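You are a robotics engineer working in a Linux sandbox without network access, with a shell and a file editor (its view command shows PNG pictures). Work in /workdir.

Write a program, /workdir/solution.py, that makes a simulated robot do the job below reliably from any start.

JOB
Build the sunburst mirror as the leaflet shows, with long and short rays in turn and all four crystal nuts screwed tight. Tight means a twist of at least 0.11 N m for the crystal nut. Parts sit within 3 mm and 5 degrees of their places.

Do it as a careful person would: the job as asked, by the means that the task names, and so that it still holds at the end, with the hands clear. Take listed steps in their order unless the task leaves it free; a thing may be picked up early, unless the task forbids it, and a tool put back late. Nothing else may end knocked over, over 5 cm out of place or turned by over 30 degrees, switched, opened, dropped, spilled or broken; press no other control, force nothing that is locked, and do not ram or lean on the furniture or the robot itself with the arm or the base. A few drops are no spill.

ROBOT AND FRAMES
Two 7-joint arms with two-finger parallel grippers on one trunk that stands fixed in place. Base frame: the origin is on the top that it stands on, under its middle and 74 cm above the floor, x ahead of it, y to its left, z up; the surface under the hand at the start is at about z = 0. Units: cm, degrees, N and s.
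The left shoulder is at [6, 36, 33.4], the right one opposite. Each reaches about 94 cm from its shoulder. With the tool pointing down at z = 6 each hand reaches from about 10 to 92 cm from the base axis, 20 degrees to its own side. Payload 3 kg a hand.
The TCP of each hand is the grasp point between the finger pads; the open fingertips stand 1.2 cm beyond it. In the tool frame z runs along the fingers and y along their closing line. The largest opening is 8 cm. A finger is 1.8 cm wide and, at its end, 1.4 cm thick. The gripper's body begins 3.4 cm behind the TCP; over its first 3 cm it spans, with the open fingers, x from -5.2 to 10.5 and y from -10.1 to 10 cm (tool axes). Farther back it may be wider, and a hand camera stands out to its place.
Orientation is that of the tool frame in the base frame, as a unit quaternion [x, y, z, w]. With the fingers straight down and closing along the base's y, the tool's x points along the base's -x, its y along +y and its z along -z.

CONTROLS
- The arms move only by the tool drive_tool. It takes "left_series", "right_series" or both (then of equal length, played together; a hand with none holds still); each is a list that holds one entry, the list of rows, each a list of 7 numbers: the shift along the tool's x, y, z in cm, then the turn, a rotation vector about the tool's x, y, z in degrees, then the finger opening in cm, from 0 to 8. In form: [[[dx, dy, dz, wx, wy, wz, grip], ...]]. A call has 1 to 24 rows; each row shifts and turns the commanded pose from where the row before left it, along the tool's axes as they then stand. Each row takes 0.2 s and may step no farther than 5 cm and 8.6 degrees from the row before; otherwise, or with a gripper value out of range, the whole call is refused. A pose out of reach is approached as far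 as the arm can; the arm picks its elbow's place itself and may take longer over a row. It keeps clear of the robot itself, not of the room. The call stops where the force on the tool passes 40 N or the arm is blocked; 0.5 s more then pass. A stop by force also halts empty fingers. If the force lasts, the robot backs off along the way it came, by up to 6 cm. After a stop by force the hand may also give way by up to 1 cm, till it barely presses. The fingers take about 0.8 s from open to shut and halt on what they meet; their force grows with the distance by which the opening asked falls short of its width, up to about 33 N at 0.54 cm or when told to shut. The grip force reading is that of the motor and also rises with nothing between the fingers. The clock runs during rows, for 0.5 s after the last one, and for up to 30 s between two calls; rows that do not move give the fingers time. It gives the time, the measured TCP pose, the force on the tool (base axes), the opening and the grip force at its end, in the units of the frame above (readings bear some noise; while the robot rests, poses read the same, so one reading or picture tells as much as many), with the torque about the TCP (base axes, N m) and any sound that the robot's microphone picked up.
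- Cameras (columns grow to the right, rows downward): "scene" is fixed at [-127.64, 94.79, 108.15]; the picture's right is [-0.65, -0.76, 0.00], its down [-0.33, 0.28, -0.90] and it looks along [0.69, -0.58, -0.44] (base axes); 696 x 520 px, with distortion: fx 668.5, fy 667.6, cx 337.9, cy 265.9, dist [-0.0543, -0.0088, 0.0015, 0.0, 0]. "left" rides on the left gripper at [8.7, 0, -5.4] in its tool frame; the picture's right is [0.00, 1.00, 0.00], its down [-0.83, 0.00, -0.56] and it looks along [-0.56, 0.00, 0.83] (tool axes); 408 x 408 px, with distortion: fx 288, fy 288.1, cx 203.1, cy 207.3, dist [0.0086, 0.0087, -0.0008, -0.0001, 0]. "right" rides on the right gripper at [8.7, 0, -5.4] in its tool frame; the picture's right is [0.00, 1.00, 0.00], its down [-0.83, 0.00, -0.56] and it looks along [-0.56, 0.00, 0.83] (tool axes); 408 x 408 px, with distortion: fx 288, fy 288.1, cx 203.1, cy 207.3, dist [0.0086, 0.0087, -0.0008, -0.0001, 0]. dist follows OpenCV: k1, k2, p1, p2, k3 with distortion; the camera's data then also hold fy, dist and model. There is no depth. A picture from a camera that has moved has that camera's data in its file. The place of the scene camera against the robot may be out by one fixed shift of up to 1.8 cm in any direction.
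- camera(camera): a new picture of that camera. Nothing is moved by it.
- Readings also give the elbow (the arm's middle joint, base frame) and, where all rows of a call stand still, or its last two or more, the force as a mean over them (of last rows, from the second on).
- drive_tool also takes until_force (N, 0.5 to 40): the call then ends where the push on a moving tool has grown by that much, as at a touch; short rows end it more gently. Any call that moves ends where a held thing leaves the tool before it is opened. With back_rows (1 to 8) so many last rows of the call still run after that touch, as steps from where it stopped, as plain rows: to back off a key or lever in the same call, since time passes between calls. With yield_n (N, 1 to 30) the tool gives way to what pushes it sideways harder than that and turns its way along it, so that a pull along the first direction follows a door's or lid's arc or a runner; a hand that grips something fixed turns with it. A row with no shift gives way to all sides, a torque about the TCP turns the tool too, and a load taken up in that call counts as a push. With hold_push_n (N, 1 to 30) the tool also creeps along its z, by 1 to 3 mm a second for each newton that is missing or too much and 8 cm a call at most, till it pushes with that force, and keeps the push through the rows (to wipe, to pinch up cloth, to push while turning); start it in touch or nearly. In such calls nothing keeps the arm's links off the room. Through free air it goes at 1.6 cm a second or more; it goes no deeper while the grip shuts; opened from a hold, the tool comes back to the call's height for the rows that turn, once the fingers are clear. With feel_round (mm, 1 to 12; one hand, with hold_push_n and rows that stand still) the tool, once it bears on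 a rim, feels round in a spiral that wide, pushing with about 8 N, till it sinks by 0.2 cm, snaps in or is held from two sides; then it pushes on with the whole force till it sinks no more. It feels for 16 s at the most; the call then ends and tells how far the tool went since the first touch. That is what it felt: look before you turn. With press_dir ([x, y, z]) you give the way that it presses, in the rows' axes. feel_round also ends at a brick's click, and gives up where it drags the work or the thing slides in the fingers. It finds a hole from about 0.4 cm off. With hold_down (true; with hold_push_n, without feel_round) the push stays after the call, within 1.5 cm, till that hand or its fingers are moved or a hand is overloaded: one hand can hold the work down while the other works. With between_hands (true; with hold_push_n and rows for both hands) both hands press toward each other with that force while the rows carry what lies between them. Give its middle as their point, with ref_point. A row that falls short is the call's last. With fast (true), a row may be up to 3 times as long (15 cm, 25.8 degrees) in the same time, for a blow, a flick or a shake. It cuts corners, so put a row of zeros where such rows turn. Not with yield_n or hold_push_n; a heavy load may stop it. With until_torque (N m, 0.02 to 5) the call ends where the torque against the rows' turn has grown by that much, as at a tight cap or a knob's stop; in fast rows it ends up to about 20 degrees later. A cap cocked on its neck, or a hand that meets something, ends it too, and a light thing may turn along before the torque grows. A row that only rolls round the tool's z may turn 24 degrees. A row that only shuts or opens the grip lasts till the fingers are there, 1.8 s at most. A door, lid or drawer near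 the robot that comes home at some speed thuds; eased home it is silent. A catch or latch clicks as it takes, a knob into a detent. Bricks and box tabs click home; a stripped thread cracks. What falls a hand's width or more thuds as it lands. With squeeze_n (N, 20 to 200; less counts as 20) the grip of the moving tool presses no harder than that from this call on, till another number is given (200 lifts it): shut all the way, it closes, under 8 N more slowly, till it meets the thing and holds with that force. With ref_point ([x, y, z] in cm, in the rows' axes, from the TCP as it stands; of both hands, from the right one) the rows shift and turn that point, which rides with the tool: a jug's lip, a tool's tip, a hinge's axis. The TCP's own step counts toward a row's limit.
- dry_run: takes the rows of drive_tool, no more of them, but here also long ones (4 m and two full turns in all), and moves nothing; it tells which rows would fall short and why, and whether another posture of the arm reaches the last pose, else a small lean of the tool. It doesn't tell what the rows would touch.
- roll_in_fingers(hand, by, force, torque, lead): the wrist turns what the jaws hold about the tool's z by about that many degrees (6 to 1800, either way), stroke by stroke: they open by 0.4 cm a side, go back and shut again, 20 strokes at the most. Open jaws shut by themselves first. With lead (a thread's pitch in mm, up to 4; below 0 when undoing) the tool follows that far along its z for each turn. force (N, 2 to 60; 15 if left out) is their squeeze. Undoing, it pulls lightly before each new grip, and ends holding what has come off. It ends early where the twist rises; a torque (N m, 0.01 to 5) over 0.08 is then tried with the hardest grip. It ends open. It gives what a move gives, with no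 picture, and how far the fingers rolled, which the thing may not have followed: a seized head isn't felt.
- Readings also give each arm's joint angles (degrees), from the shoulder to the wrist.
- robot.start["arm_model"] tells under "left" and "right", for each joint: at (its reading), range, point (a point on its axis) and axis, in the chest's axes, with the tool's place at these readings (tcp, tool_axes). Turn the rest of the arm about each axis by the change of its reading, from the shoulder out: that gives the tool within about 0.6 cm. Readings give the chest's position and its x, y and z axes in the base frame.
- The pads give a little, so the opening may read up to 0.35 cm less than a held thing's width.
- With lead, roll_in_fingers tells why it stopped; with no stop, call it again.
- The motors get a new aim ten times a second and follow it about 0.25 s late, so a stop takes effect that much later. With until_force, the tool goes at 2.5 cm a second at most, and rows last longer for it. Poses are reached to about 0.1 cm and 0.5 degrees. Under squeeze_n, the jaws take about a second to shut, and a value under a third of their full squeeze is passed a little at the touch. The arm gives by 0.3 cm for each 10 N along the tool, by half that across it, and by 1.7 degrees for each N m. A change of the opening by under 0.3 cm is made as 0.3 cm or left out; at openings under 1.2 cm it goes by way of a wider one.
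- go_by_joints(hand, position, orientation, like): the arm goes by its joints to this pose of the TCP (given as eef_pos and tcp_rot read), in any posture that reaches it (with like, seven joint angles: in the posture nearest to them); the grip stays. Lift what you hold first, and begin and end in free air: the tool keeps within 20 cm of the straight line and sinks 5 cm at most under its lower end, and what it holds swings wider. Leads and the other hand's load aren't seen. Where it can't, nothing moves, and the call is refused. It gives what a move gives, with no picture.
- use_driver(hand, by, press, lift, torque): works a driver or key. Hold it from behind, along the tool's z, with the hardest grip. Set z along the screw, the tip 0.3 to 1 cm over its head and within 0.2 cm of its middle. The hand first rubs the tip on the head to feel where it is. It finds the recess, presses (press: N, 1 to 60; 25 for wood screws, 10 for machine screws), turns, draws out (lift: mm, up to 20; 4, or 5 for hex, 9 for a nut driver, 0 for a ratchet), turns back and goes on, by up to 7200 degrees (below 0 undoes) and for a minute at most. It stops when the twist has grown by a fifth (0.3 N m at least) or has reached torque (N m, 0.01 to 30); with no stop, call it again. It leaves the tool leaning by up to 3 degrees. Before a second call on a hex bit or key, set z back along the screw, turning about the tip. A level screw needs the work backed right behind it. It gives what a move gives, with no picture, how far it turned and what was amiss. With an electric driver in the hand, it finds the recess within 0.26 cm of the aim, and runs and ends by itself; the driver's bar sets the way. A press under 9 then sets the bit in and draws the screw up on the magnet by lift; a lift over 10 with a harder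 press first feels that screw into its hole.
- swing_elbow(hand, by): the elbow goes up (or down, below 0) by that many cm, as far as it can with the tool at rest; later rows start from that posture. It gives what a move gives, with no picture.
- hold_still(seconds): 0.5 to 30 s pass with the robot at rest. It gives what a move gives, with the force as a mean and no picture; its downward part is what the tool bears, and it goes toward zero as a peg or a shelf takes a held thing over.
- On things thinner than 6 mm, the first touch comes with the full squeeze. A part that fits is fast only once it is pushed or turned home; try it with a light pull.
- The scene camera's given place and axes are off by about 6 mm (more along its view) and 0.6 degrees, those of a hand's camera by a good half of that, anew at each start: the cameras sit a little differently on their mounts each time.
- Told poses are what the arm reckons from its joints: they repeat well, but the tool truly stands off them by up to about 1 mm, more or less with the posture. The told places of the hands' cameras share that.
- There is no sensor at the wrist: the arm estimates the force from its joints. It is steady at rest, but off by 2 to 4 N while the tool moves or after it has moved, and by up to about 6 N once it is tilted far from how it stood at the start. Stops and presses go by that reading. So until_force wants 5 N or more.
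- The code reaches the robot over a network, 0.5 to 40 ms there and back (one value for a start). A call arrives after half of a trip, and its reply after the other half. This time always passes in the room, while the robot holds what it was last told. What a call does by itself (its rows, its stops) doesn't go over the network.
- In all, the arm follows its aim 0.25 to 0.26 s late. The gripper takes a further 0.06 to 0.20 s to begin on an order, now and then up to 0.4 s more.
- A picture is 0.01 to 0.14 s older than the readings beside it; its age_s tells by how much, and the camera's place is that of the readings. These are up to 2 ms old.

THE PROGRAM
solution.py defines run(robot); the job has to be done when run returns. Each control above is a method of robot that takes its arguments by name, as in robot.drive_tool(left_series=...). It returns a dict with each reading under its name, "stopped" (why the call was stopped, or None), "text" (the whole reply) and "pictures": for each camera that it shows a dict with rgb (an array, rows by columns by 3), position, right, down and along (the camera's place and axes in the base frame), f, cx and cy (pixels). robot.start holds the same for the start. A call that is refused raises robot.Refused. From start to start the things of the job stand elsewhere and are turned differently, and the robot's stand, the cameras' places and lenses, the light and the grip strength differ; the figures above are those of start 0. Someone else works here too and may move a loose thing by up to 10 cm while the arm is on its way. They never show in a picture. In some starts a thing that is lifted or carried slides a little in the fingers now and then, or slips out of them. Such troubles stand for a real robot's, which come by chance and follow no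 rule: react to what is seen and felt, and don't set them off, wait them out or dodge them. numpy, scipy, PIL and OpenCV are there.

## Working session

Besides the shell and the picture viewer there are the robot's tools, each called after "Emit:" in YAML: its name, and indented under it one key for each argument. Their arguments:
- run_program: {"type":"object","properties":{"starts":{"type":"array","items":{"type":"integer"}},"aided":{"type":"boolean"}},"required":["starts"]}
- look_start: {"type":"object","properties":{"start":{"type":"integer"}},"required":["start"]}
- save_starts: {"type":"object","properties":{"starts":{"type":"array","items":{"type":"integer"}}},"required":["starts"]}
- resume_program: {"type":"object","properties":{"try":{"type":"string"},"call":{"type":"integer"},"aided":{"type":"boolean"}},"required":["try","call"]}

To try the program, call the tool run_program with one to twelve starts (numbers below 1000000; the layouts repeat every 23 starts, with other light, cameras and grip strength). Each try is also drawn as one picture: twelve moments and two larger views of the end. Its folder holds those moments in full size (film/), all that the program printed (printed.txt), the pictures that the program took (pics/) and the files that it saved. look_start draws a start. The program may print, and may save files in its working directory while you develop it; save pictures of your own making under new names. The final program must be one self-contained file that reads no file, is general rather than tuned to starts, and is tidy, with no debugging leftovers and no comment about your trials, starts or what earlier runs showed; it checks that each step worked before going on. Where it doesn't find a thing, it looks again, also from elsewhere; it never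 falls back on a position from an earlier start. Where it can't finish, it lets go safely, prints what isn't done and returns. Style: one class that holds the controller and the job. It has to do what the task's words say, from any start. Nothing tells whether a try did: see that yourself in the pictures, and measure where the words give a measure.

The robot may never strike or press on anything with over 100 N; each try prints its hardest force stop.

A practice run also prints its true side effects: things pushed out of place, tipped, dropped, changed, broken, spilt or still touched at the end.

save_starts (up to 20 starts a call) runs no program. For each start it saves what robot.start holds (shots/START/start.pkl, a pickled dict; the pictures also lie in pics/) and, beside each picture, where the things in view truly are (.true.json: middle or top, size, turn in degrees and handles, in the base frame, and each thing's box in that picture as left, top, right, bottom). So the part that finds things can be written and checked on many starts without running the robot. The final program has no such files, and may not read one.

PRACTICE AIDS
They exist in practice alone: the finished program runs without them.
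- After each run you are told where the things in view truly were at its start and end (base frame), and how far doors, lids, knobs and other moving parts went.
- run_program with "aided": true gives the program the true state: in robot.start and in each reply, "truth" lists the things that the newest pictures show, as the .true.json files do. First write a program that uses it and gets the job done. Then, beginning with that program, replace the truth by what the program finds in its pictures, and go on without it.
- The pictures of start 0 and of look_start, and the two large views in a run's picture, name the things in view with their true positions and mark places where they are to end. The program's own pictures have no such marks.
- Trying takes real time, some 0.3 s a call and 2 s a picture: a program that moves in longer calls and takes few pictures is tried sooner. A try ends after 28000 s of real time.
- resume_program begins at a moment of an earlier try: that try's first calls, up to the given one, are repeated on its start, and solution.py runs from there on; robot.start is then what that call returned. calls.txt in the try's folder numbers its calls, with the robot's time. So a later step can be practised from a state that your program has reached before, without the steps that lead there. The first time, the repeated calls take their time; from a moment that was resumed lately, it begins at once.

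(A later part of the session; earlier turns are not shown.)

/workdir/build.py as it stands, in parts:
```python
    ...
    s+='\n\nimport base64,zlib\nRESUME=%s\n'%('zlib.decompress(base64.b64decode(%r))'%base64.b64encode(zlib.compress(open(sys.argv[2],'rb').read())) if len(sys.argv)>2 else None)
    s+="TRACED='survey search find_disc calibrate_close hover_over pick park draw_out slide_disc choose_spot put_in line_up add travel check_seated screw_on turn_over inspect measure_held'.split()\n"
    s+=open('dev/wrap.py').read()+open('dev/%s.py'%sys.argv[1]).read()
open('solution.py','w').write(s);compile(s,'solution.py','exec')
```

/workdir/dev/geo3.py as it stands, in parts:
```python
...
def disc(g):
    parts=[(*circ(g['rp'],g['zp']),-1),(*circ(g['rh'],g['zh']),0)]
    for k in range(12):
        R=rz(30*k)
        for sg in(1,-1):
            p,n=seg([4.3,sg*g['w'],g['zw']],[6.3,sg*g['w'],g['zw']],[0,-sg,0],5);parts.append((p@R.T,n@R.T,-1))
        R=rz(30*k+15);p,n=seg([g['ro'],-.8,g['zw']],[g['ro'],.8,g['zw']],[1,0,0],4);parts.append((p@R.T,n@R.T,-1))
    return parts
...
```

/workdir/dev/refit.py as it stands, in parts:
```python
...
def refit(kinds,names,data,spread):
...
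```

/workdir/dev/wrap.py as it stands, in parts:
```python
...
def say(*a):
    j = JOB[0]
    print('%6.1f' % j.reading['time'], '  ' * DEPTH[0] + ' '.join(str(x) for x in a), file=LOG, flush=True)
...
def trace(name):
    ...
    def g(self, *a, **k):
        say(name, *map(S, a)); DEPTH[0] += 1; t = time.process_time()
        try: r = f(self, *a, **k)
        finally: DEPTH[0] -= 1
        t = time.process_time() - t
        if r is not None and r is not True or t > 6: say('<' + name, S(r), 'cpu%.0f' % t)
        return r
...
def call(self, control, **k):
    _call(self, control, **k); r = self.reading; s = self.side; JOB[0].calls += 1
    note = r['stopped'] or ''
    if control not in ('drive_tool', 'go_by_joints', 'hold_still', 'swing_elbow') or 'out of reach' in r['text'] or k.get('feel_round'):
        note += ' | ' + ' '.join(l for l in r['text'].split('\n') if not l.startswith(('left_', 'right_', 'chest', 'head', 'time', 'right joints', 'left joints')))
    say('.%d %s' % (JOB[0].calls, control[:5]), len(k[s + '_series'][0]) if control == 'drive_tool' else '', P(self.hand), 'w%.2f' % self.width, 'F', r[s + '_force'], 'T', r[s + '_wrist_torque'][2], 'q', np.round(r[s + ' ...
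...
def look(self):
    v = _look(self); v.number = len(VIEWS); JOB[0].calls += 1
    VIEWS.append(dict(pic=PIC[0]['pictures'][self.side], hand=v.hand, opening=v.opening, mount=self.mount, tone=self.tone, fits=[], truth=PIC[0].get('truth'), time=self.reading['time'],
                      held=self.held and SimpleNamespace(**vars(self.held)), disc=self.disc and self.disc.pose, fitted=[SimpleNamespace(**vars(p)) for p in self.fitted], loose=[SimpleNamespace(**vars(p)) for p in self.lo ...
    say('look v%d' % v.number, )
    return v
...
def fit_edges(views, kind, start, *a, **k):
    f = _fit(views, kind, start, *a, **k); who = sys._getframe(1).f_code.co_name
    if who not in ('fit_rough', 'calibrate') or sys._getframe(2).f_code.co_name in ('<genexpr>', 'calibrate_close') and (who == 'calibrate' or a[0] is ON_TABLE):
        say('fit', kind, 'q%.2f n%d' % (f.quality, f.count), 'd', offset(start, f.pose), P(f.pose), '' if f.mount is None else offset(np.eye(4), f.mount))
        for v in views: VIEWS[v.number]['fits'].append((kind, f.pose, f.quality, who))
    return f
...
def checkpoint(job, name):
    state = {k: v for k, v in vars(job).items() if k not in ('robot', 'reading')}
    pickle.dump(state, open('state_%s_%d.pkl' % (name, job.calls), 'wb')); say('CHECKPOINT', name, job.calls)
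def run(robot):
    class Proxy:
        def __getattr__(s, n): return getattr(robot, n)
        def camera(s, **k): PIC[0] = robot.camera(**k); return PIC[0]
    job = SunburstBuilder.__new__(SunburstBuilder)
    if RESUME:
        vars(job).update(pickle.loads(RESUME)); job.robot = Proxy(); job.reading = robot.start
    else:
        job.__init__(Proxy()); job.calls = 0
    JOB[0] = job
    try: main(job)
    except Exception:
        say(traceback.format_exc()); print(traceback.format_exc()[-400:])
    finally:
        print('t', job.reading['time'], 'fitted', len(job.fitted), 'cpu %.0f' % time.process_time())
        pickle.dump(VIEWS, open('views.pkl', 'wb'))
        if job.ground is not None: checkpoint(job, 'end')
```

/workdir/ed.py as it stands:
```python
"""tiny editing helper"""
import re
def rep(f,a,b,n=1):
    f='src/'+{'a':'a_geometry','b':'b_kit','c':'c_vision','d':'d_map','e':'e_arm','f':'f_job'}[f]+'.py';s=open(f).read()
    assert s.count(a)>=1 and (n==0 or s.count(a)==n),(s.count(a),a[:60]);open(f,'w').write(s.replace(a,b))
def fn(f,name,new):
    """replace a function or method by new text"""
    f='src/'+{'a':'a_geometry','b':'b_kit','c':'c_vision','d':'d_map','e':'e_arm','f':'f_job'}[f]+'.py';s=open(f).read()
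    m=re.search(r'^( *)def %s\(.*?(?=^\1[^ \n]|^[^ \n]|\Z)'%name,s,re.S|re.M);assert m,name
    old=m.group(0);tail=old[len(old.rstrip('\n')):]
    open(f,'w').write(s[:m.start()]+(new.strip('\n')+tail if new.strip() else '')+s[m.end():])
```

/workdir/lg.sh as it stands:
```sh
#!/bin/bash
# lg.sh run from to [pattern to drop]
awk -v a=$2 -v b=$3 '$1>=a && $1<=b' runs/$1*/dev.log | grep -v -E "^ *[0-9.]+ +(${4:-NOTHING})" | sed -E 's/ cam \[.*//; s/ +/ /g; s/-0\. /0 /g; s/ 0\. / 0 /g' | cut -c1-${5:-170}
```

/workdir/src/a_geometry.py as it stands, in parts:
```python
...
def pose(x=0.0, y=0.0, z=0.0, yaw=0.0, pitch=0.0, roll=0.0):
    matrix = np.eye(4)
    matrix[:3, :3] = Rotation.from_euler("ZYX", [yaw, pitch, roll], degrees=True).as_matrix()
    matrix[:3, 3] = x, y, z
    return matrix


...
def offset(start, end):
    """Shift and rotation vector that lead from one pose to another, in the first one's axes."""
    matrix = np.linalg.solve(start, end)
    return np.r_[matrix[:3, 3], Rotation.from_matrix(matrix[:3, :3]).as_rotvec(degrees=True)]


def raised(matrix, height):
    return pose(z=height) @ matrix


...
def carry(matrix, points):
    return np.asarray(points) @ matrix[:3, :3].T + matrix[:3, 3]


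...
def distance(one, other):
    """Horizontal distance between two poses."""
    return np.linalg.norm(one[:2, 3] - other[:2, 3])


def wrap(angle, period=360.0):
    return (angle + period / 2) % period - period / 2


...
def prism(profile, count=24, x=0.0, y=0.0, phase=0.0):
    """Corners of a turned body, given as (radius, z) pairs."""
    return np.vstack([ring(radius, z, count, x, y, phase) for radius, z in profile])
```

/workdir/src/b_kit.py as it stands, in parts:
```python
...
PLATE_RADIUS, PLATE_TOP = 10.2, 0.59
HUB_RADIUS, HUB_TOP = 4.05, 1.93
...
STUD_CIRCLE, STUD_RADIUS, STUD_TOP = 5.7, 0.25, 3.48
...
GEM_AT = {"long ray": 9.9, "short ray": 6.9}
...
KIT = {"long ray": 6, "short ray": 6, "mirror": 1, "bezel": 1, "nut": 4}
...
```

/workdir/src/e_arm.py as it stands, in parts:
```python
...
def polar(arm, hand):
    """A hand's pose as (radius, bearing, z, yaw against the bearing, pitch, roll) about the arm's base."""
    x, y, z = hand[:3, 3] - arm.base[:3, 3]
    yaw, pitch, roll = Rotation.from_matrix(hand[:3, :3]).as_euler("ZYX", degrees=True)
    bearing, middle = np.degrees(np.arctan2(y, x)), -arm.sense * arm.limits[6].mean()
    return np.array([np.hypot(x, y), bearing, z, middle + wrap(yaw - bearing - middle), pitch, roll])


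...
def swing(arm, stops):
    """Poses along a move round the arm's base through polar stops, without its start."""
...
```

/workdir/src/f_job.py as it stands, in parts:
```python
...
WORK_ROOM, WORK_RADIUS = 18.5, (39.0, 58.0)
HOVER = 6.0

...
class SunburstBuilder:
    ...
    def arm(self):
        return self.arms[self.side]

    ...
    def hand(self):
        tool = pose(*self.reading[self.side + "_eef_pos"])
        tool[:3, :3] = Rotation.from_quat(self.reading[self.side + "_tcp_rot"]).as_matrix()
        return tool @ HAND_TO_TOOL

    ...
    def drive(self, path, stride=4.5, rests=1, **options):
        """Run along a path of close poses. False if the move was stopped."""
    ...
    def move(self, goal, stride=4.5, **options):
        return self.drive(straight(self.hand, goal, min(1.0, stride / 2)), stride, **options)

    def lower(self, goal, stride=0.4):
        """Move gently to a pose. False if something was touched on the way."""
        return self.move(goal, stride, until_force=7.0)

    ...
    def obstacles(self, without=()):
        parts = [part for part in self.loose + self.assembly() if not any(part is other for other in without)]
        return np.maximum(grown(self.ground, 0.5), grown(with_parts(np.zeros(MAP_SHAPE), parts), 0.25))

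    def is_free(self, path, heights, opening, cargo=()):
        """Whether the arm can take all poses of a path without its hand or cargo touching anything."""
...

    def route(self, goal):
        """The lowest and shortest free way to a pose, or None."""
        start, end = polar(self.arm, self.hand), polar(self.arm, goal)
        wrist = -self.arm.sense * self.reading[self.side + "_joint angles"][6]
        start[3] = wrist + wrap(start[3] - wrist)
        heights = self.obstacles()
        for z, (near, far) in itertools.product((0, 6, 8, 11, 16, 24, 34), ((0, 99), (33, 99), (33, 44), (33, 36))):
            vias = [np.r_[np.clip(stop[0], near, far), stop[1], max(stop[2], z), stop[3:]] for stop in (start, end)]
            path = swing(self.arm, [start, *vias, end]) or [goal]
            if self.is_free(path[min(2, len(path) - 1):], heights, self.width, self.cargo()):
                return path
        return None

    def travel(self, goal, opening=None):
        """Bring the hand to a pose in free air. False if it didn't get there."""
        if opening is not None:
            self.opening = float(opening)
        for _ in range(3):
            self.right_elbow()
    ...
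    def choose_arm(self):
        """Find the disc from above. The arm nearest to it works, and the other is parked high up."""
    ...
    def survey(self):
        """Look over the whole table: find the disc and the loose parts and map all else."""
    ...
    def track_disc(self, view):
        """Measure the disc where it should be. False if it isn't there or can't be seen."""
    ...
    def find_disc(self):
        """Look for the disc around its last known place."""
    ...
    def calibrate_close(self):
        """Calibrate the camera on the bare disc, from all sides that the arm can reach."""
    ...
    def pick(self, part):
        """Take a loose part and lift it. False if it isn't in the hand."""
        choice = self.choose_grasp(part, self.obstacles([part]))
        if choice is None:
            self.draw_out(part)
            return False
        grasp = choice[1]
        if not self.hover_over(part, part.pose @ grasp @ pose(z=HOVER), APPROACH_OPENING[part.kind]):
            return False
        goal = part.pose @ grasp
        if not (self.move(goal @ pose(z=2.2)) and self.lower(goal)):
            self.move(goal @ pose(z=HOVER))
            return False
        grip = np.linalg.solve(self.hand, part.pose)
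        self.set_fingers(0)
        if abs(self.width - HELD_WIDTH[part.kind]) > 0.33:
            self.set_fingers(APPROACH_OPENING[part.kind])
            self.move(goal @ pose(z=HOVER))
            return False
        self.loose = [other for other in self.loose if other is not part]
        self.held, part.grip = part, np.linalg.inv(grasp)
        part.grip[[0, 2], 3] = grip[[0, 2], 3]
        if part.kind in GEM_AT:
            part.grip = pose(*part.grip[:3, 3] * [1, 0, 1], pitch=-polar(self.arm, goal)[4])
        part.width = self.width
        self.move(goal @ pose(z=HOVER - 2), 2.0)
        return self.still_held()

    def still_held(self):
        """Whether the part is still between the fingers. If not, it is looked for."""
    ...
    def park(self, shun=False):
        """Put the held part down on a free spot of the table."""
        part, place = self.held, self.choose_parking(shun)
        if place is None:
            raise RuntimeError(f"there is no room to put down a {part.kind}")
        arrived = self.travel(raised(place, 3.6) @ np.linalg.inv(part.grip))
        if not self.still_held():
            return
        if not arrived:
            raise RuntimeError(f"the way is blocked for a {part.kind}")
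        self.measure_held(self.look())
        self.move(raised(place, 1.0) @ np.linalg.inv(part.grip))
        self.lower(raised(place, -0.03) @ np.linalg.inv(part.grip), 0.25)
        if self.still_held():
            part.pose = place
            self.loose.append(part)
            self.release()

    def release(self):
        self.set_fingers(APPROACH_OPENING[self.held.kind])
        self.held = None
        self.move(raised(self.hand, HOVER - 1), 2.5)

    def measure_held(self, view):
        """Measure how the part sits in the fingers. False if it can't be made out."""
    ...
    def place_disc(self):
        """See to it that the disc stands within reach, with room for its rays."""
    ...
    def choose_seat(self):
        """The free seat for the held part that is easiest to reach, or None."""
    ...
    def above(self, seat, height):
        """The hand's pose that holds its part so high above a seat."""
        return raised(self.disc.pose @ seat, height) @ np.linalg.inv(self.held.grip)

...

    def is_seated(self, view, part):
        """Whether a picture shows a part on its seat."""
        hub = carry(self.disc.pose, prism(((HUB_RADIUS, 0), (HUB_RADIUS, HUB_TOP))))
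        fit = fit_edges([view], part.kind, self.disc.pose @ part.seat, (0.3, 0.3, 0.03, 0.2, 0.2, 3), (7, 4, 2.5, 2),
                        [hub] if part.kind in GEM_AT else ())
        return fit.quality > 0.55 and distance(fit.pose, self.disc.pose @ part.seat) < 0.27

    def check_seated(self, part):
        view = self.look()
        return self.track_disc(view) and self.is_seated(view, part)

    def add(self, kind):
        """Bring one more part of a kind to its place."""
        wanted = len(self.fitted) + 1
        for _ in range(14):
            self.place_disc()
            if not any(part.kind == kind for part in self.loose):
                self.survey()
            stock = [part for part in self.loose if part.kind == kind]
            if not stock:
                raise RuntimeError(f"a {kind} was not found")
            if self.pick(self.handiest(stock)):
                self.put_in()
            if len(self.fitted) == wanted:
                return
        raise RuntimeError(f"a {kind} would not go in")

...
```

```bash
cd /workdir && export OMP_NUM_THREADS=1 OPENBLAS_NUM_THREADS=1; ./lg.sh 013_start0 555 1000 "travel|measure_held|hover_over|<hover|<measure|line_up" 330 | sed -E 's/q \[[^]]*\]//'
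```

```text
 595.6 pick nut(15.91,-70.56,0.00 y1.6 t0.0)
 600.7 .415 drive 22 (16.03,-70.56,9.01 y-65.7 t0.3) w3.38 F [0.8, 0.6, 1.9] T -0.12  
 600.7 look v0
 600.7 fit nut q0.75 n64 d [ 0.01 0.03 0 0. 0 6.75] (16.01,-70.57,0.00 y47.4 t0.0) 
 600.7 fit nut q0.73 n63 d [0. 0.02 0 0. 0 2.09] (16.02,-70.57,0.00 y6.7 t0.0) 
 601.9 .417 drive 2 (16.02,-70.55,5.11 y-65.1 t0.2) w3.38 F [-0.5, 1.2, 1.4] T -0.04  
 603.8 .418 drive 7 (16.02,-70.55,2.91 y-65.1 t0.2) w3.38 F [-0.2, 1.1, 1.5] T 0.08  
 604.9 .419 drive 2 (16.02,-70.55,2.91 y-65.1 t0.2) w1.96 F [-0.4, 1.2, 1.7] T 0.09  
 606.0 .420 drive 3 (16.06,-70.59,6.93 y-65.1 t0.4) w1.96 F [0.1, 0.5, 0.1] T 0.02  
 611.4 .421 drive 24 (29.31,1.79,7.35 y21.3 t0.4) w1.96 F [0.6, -0.3, 0.5] T -0.12  
 612.1 .422 drive 1 (29.32,1.76,7.37 y21.3 t0.4) w1.96 F [0.5, -0.4, 0.4] T -0.12  
 612.1 look v1
 612.1 fit nut q0.75 n36 d [-0.01 0.03 0.03 0.05 0.19 -0.05] (29.33,1.75,4.49 y88.8 t0.4) 
 612.1 fit disc q0.75 n125 d [ 0.06 -0.02 -0.01 0.02 0.01 -0.11] (29.22,-3.87,-0.01 y73.8 t0.0) 
 613.1 .424 drive 2 (29.39,1.77,6.71 y21.3 t0.2) w1.96 F [1.3, -0.2, 1.5] T -0.04  
 613.1 look v2
 613.1 fit nut q0.84 n37 d [-0.04 0.05 0.02 -0.01 0.28 -0.17] (29.33,1.74,3.85 y88.6 t0.3) 
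 613.1 fit disc q0.74 n108 d [ 0.01 0 -0.04 0 0.02 -0.11] (29.22,-3.86,-0.04 y73.6 t0.0) 
 614.1 .426 drive 2 (29.39,1.92,6.70 y21.3 t0.2) w1.96 F [0.7, -0.5, 1.8] T -0.03  
 616.0 .427 drive 10 (29.45,1.91,6.17 y21.3 t0.5) w1.96 F [-0.2, -0.4, 0.3] T 0.0  stopped in row 7 (right hand): the force on the tool changed by as much as was asked; the commanded pose now lies on the row's line, as far along as the tool got
 616.0 miss [ 0.06 -0.05 0.72 -0.09 -0.04 -0.04]
 616.0 look v3
 643.6 .429 roll_ (29.28,1.78,6.09 y21.6 t0.5) w3.16 F [1.3, 0.0, 1.2] T 0.11  | fingers rolled: 360.0 strokes: 4
 643.6 look v4
 643.6 miss [-0.08 0.12 0.64 -0.1 -0.04 0.2 ]
 672.0 .431 roll_ (29.32,1.81,5.99 y21.2 t0.3) w3.16 F [1.9, 1.1, 1.6] T 0.18  | fingers rolled: 360.0 strokes: 4
 672.0 look v5
 672.0 miss [-0.06 0.08 0.54 -0.14 0.19 -0.16]
 700.2 .433 roll_ (29.30,1.78,5.86 y20.6 t0.3) w3.16 F [0.3, 2.2, -0.5] T 0.11  | fingers rolled: 360.0 strokes: 4
 700.2 look v6
 700.2 miss [-0.09 0.1 0.41 -0.14 0.19 -0.74]
 728.4 .435 roll_ (29.31,1.77,5.79 y20.3 t0.4) w3.16 F [-0.1, 1.5, 0.9] T 0.07  | fingers rolled: 360.0 strokes: 4
 728.4 look v7
 728.4 miss [-0.1 0.08 0.34 -0.27 0.27 -1.08]
 756.0 .437 roll_ (29.31,1.71,5.64 y20.0 t0.5) w3.16 F [0.5, 1.5, 1.0] T 0.01  | fingers rolled: 360.0 strokes: 4
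 756.0 look v8
 756.0 miss [-0.15 0.08 0.18 -0.23 0.05 -1.33]
 756.9 .439 drive 2 (29.31,1.71,5.64 y20.0 t0.5) w3.48 F [0.6, 1.6, 1.0] T 0.01  
 758.2 .440 drive 4 (29.28,1.70,10.65 y20.0 t0.5) w3.48 F [0.4, 1.3, 1.5] T -0.05  
 758.2 check_seated nut(29.33,1.74,3.85 y88.6 t0.3)
 758.2 look v9
 758.2 fit disc q0.86 n146 d [-0.06 -0.06 0.01 0.01 0 0.02] (29.26,-3.93,0.01 y73.7 t0.0) 
 758.2 fit nut q0.62 n64 d [ 0.02 -0.04 0 0.01 -0.01 -0.02] (29.43,1.78,2.64 y88.7 t0.0) 
 758.2 <check_seated True cpu0
 758.2 pick nut(28.73,-74.92,0.00 y-3.1 t0.0)
 763.8 .442 drive 24 (29.12,-74.83,8.87 y-70.0 t0.2) w3.48 F [1.3, 0.4, 0.8] T 0.06  
 764.8 .443 swing (29.09,-74.89,8.91 y-70.0 t0.2) w3.48 F [1.6, 1.5, 1.7] T -0.01  | right hand out of reach, approached as far as the arm can: row 1
 765.7 .444 drive 2 (28.77,-74.93,8.90 y-71.0 t0.1) w3.48 F [2.2, 2.0, 1.3] T -0.02  
 765.7 look v10
 765.7 fit nut q0.70 n63 d [-0.01 0.04 0 0. 0 -0.04] (28.84,-74.89,0.00 y35.8 t0.0) 
 765.7 fit nut q0.70 n63 d [-0.01 0.03 0 0. 0 0 ] (28.84,-74.89,0.00 y35.9 t0.0) 
 766.8 .446 drive 2 (28.83,-74.84,5.03 y-76.4 t0.2) w3.48 F [1.1, 1.7, 0.2] T -0.06  
 768.7 .447 drive 7 (28.83,-74.96,2.91 y-76.8 t0.2) w3.48 F [0.4, 0.2, 1.8] T 0.03  
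 770.0 .448 drive 2 (28.83,-74.96,2.91 y-76.8 t0.2) w1.96 F [0.4, 0.3, 1.7] T 0.03  
 771.1 .449 drive 3 (28.76,-74.84,6.92 y-76.8 t0.2) w1.96 F [0.5, 0.6, 0.1] T -0.01  
 776.4 .450 drive 24 (33.38,-12.71,7.26 y78.7 t0.4) w1.96 F [1.7, 2.4, 2.2] T 0.06  
 778.1 .451 drive 6 (23.39,-3.86,7.32 y111.3 t0.1) w1.96 F [-0.3, 0.1, -0.5] T 0.0  
 778.1 look v11
 778.1 fit nut q0.86 n35 d [ 0.01 0.01 0.03 0.29 0.35 -0.1 ] (23.41,-3.94,4.44 y178.7 t0.5) 
 778.1 fit disc q0.84 n116 d [-0.02 0.03 0.03 0.01 0 -0.01] (29.23,-3.94,0.03 y73.7 t0.0) 
 779.1 .453 drive 2 (23.61,-3.71,6.83 y111.3 t0.5) w1.96 F [-0.2, 0.5, 0.2] T -0.01  
 779.1 look v12
 779.1 fit nut q0.97 n36 d [-0.02 0.08 0.02 0.05 0.31 -0.1 ] (23.63,-3.86,3.96 y178.6 t0.3) 
 779.1 fit disc q0.74 n97 d [-0.01 0 0.01 0 0.01 -0.07] (29.23,-3.95,0.01 y73.6 t0.0) 
 780.1 .455 drive 2 (23.48,-3.62,6.71 y111.4 t0.9) w1.96 F [0.0, 0.6, 0.4] T -0.05  
 782.0 .456 drive 10 (23.48,-3.70,5.96 y111.3 t0.9) w1.96 F [-0.5, 0.5, 0.1] T -0.11  stopped in row 7 (right hand): the force on the tool changed by as much as was asked; the commanded pose now lies on the row's line, as far along as the tool got
 782.0 miss [ 0.04 0.02 0.45 -0.26 -0.03 0.07]
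 782.0 look v13
 846.2 .458 roll_ (23.50,-3.82,5.55 y-89.5 t0.7) w3.16 F [0.1, 1.2, 1.6] T 0.05  | fingers rolled: 1100.0 strokes: 7
 846.2 look v14
 846.2 miss [ 0.03 -0.18 0.05 -1.56 1.31 159.19]
 906.6 .460 roll_ (23.48,-3.80,5.40 y-90.2 t0.6) w3.16 F [1.2, 0.9, 1.6] T 0.12  | fingers rolled: 900.0 strokes: 6
 906.6 look v15
 906.6 miss [ 0.03 -0.2 -0.1 -1.11 1.41 158.55]
 941.5 .462 roll_ (23.52,-3.75,5.38 y63.8 t0.8) w3.16 F [0.9, 0.4, 1.8] T 0.09  the twist at the wrist rose to the torque asked for | fingers rolled: 264.0 strokes: 4 stopped: the twist at the wrist rose to the torque asked for
 941.5 look v16
 941.5 miss [ 0.08 0.04 -0.13 -0.26 0.48 -47.53]
 942.5 .464 drive 2 (23.52,-3.75,5.37 y63.8 t0.8) w3.48 F [0.8, 0.4, 1.8] T 0.08  
 943.8 .465 drive 4 (23.50,-3.68,10.38 y63.8 t0.8) w3.48 F [-1.0, 1.4, 0.6] T -0.01  
 943.8 check_seated nut(23.63,-3.86,3.96 y178.6 t0.3)
 943.8 look v17
 943.8 fit disc q0.80 n178 d [0.01 0.06 0.03 0 0.01 0.37] (29.17,-3.92,0.03 y73.9 t0.0) 
 943.8 fit nut q0.92 n64 d [ 0.01 0.01 0.01 0.01 0.01 -0.52] (23.46,-3.83,2.66 y178.4 t0.0) 
 943.8 <check_seated True cpu0
 943.8 CHECKPOINT end 466
```

```bash
cd /workdir && export OMP_NUM_THREADS=1 OPENBLAS_NUM_THREADS=1 && python dev/vw.py 013_start0 0 2 3 4 8 9 12 13 17; grep -A8 "roll_" runs/013_start0/dev.log | tail -1 | cut -c1-100
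```

```text
 943.8   fit nut q0.92 n64 d [ 0.01  0.01  0.01  0.01  0.01 -0.52] (23.46,-3.83,2.66 y178.4 t0.0) 
```

View /workdir/v/a.png

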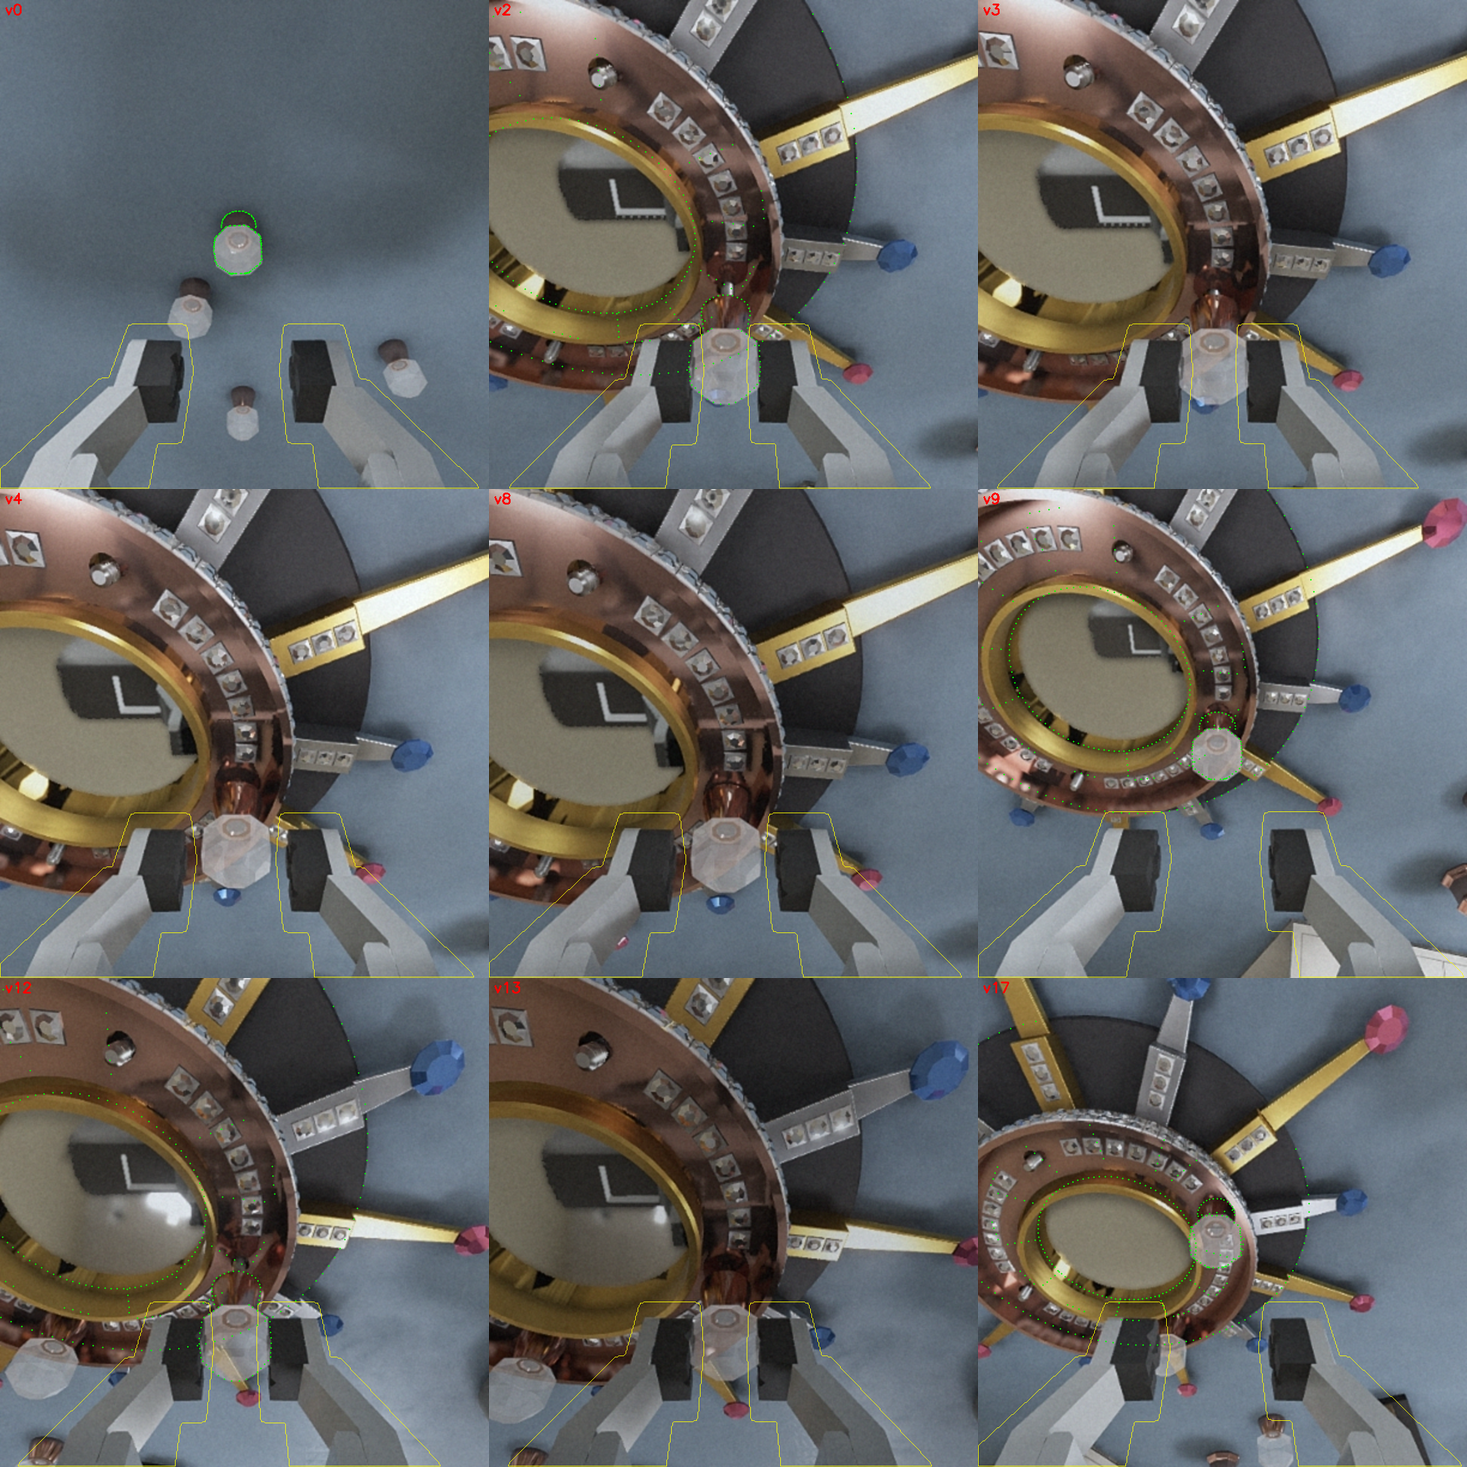

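```bash
cd /workdir && export OMP_NUM_THREADS=1 OPENBLAS_NUM_THREADS=1
cat > /tmp/e.py <<'EOF'
import sys;sys.path.insert(0,'.')
from ed import *
rep('b','KIT = {','THREAD_PITCH, THREAD_LENGTH = 0.08, 0.45\nKIT = {')
rep('f','HOVER = 6.0','HOVER, CARRY = 6.0, 2.2\nTWIST = 0.16    # N m; the nuts count as tight from 0.11')
fn('f','route','''
    def route(self, goal):
        """The lowest and shortest free way to a pose, or None."""
        start, end = polar(self.arm, self.hand), polar(self.arm, goal)
        wrist = -self.arm.sense * self.reading[self.side + "_joint angles"][6]
        start[3] = wrist + wrap(start[3] - wrist)
        heights, cargo = self.obstacles(), self.cargo()
        hanging = -(cargo @ self.hand[2, :3]).min() if self.held else 1.8
        bands = [(0, 99), (33, 99), (33, 44)] + [(radius, radius) for radius in (36, 31, 44, 52, 60, 68)]
        for z, (near, far) in itertools.product((0, 4.2, 6.5, 9, 14, 22, 32), bands):
            vias = [np.r_[np.clip(stop[0], near, far), stop[1], max(stop[2], z + hanging), stop[3:]]
                    for stop in (start, end)]
            lifts = [np.r_[stop[:2], via[2:]] for stop, via in zip((start, end), vias)] if z < 9 else vias
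            path = swing(self.arm, [start, lifts[0], *vias, lifts[1], end]) or [goal]
            if self.is_free(path[min(2, len(path) - 1):], heights, self.width, cargo):
                return path
        return None
''')
rep('f','''        self.move(goal @ pose(z=HOVER - 2), 2.0)
        return self.still_held()''','''        self.move(goal @ pose(z=CARRY / goal[2, 2]), 1.2)
        return self.still_held()''')
rep('f','self.travel(raised(place, 3.6) @','self.travel(raised(place, CARRY) @')
fn('f','put_in','''
    def sink(self, seat):
        """Lower the lined-up part onto its seat. False if it hangs on something."""
        part = self.held
        rest = THREAD_LENGTH if part.kind == "nut" else 0

        def gap():
            return offset(self.disc.pose @ seat, self.hand @ part.grip)[2] - rest

        self.lower(self.above(seat, rest - 0.08), 0.17)
        if part.kind == "nut":
            if gap() > 0.15:
                self.drive([self.hand], rests=4, hold_push_n=6.0, feel_round=3.0)
            return gap() < 0.17
        return gap() < 0.2 and self.is_seated(self.look(), part.kind, seat)

    def screw_on(self, seat):
        """Run the nut down its stud until it holds the twist twice in a row. False if it never does."""
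        held_before = False
        for _ in range(9):
            self.call("roll_in_fingers", hand=self.side, by=1800.0, force=15.0, torque=TWIST, lead=10 * THREAD_PITCH)
            self.opening = self.width
            holds = "twist" in (self.reading["stopped"] or "")
            if holds and held_before and self.reading["fingers rolled"] < 45:
                return True
            held_before = holds
            height = offset(self.disc.pose @ seat, self.hand @ self.held.grip)[2]
            if height < -0.2:
                self.move(raised(self.hand, 0.1 - height))
        return False

    def put_in(self):
        """Put the held part on its seat and check that it sits there."""
        part, seat = self.held, self.choose_seat()
        if seat is None:
            return self.park()
        clear = STUD_TOP + 0.7 - seat[2, 3]
        close = 1.45 if part.kind in GEM_AT else clear - 0.25
        entry = seat @ pose(x=2.5) if part.kind in GEM_AT else seat
        high = CARRY + 0.2 - PLATE_TOP if part.kind in GEM_AT else clear
        arrived = self.travel(self.above(entry, high))
        if not self.still_held():
            return
        if not (arrived and self.line_up(entry, high, 0.4)):
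            self.park()
            return self.find_disc()
        for _ in range(3):
            self.move(self.above(seat, close), 1.5)
            if not self.line_up(seat, close, 0.12):
                break
            if self.sink(seat):
                part.seat, part.tight = seat, part.kind == "nut" and self.screw_on(seat)
                self.fitted.append(part)
                self.release()
                return self.check_seated(part)
        if self.still_held():
            self.move(self.above(seat, high), 1.5)
            self.move(self.above(entry, high), 1.5)
            self.park()
''')
fn('f','line_up','''
    def line_up(self, seat, height, tolerance):
        """Steer the held part by sight until it stands right above its seat. False if that fails."""
        for _ in range(4):
            view = self.look()
            if not (self.measure_held(view) and self.track_disc(view)):
                return False
            miss = offset(raised(self.disc.pose @ seat, height), self.hand @ self.held.grip)
            if np.linalg.norm(miss[:2]) < tolerance and abs(miss[2]) < 0.3 and np.linalg.norm(miss[3:]) < 1.5:
                return True
            self.move(self.above(seat, height), 1.5)
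            tolerance += 0.05
        return False
''')
fn('f','is_seated','''
    def is_seated(self, view, kind, seat):
        """Whether a picture shows a part on its seat."""
        hub = carry(self.disc.pose, prism(((HUB_RADIUS, 0), (HUB_RADIUS, HUB_TOP))))
        fit = fit_edges([view], kind, self.disc.pose @ seat, (0.3, 0.3, 0.03, 0.2, 0.2, 3), (7, 4, 2.5, 2),
                        [hub] if kind in GEM_AT else ())
        return fit.quality > 0.55 and distance(fit.pose, self.disc.pose @ seat) < 0.27
''')
rep('f','self.is_seated(view, part)','self.is_seated(view, part.kind, part.seat)')
rep('f','''        self.survey()
        self.place_disc()
''','''        self.survey()
        self.calibrate_close()
        self.place_disc()
''')
EOF
python /tmp/e.py; cat > dev/m5.py <<'EOF'
def main(j):
    j.choose_arm();j.survey();j.calibrate_close();checkpoint(j,'survey');j.place_disc();j.calibrate_close();checkpoint(j,'placed')
    for kind,count in KIT.items():
        for _ in range(count): j.add(kind)
        checkpoint(j,kind.split()[0])
EOF
python - <<'EOF'
s=open('dev/wrap.py').read()
s=s.replace("say(traceback.format_exc()); print(traceback.format_exc()[-400:])","say(traceback.format_exc()); print(traceback.format_exc().strip().split('\\n')[-1][:120])")
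s=s.replace("if r is not None and r is not True or t > 6:","if r is not None and r is not True or t > 9:")
open('dev/wrap.py','w').write(s)
s=open('build.py').read().replace("measure_held'","measure_held sink'");open('build.py','w').write(s)
EOF
python build.py m5
```

```text
(no output)
```

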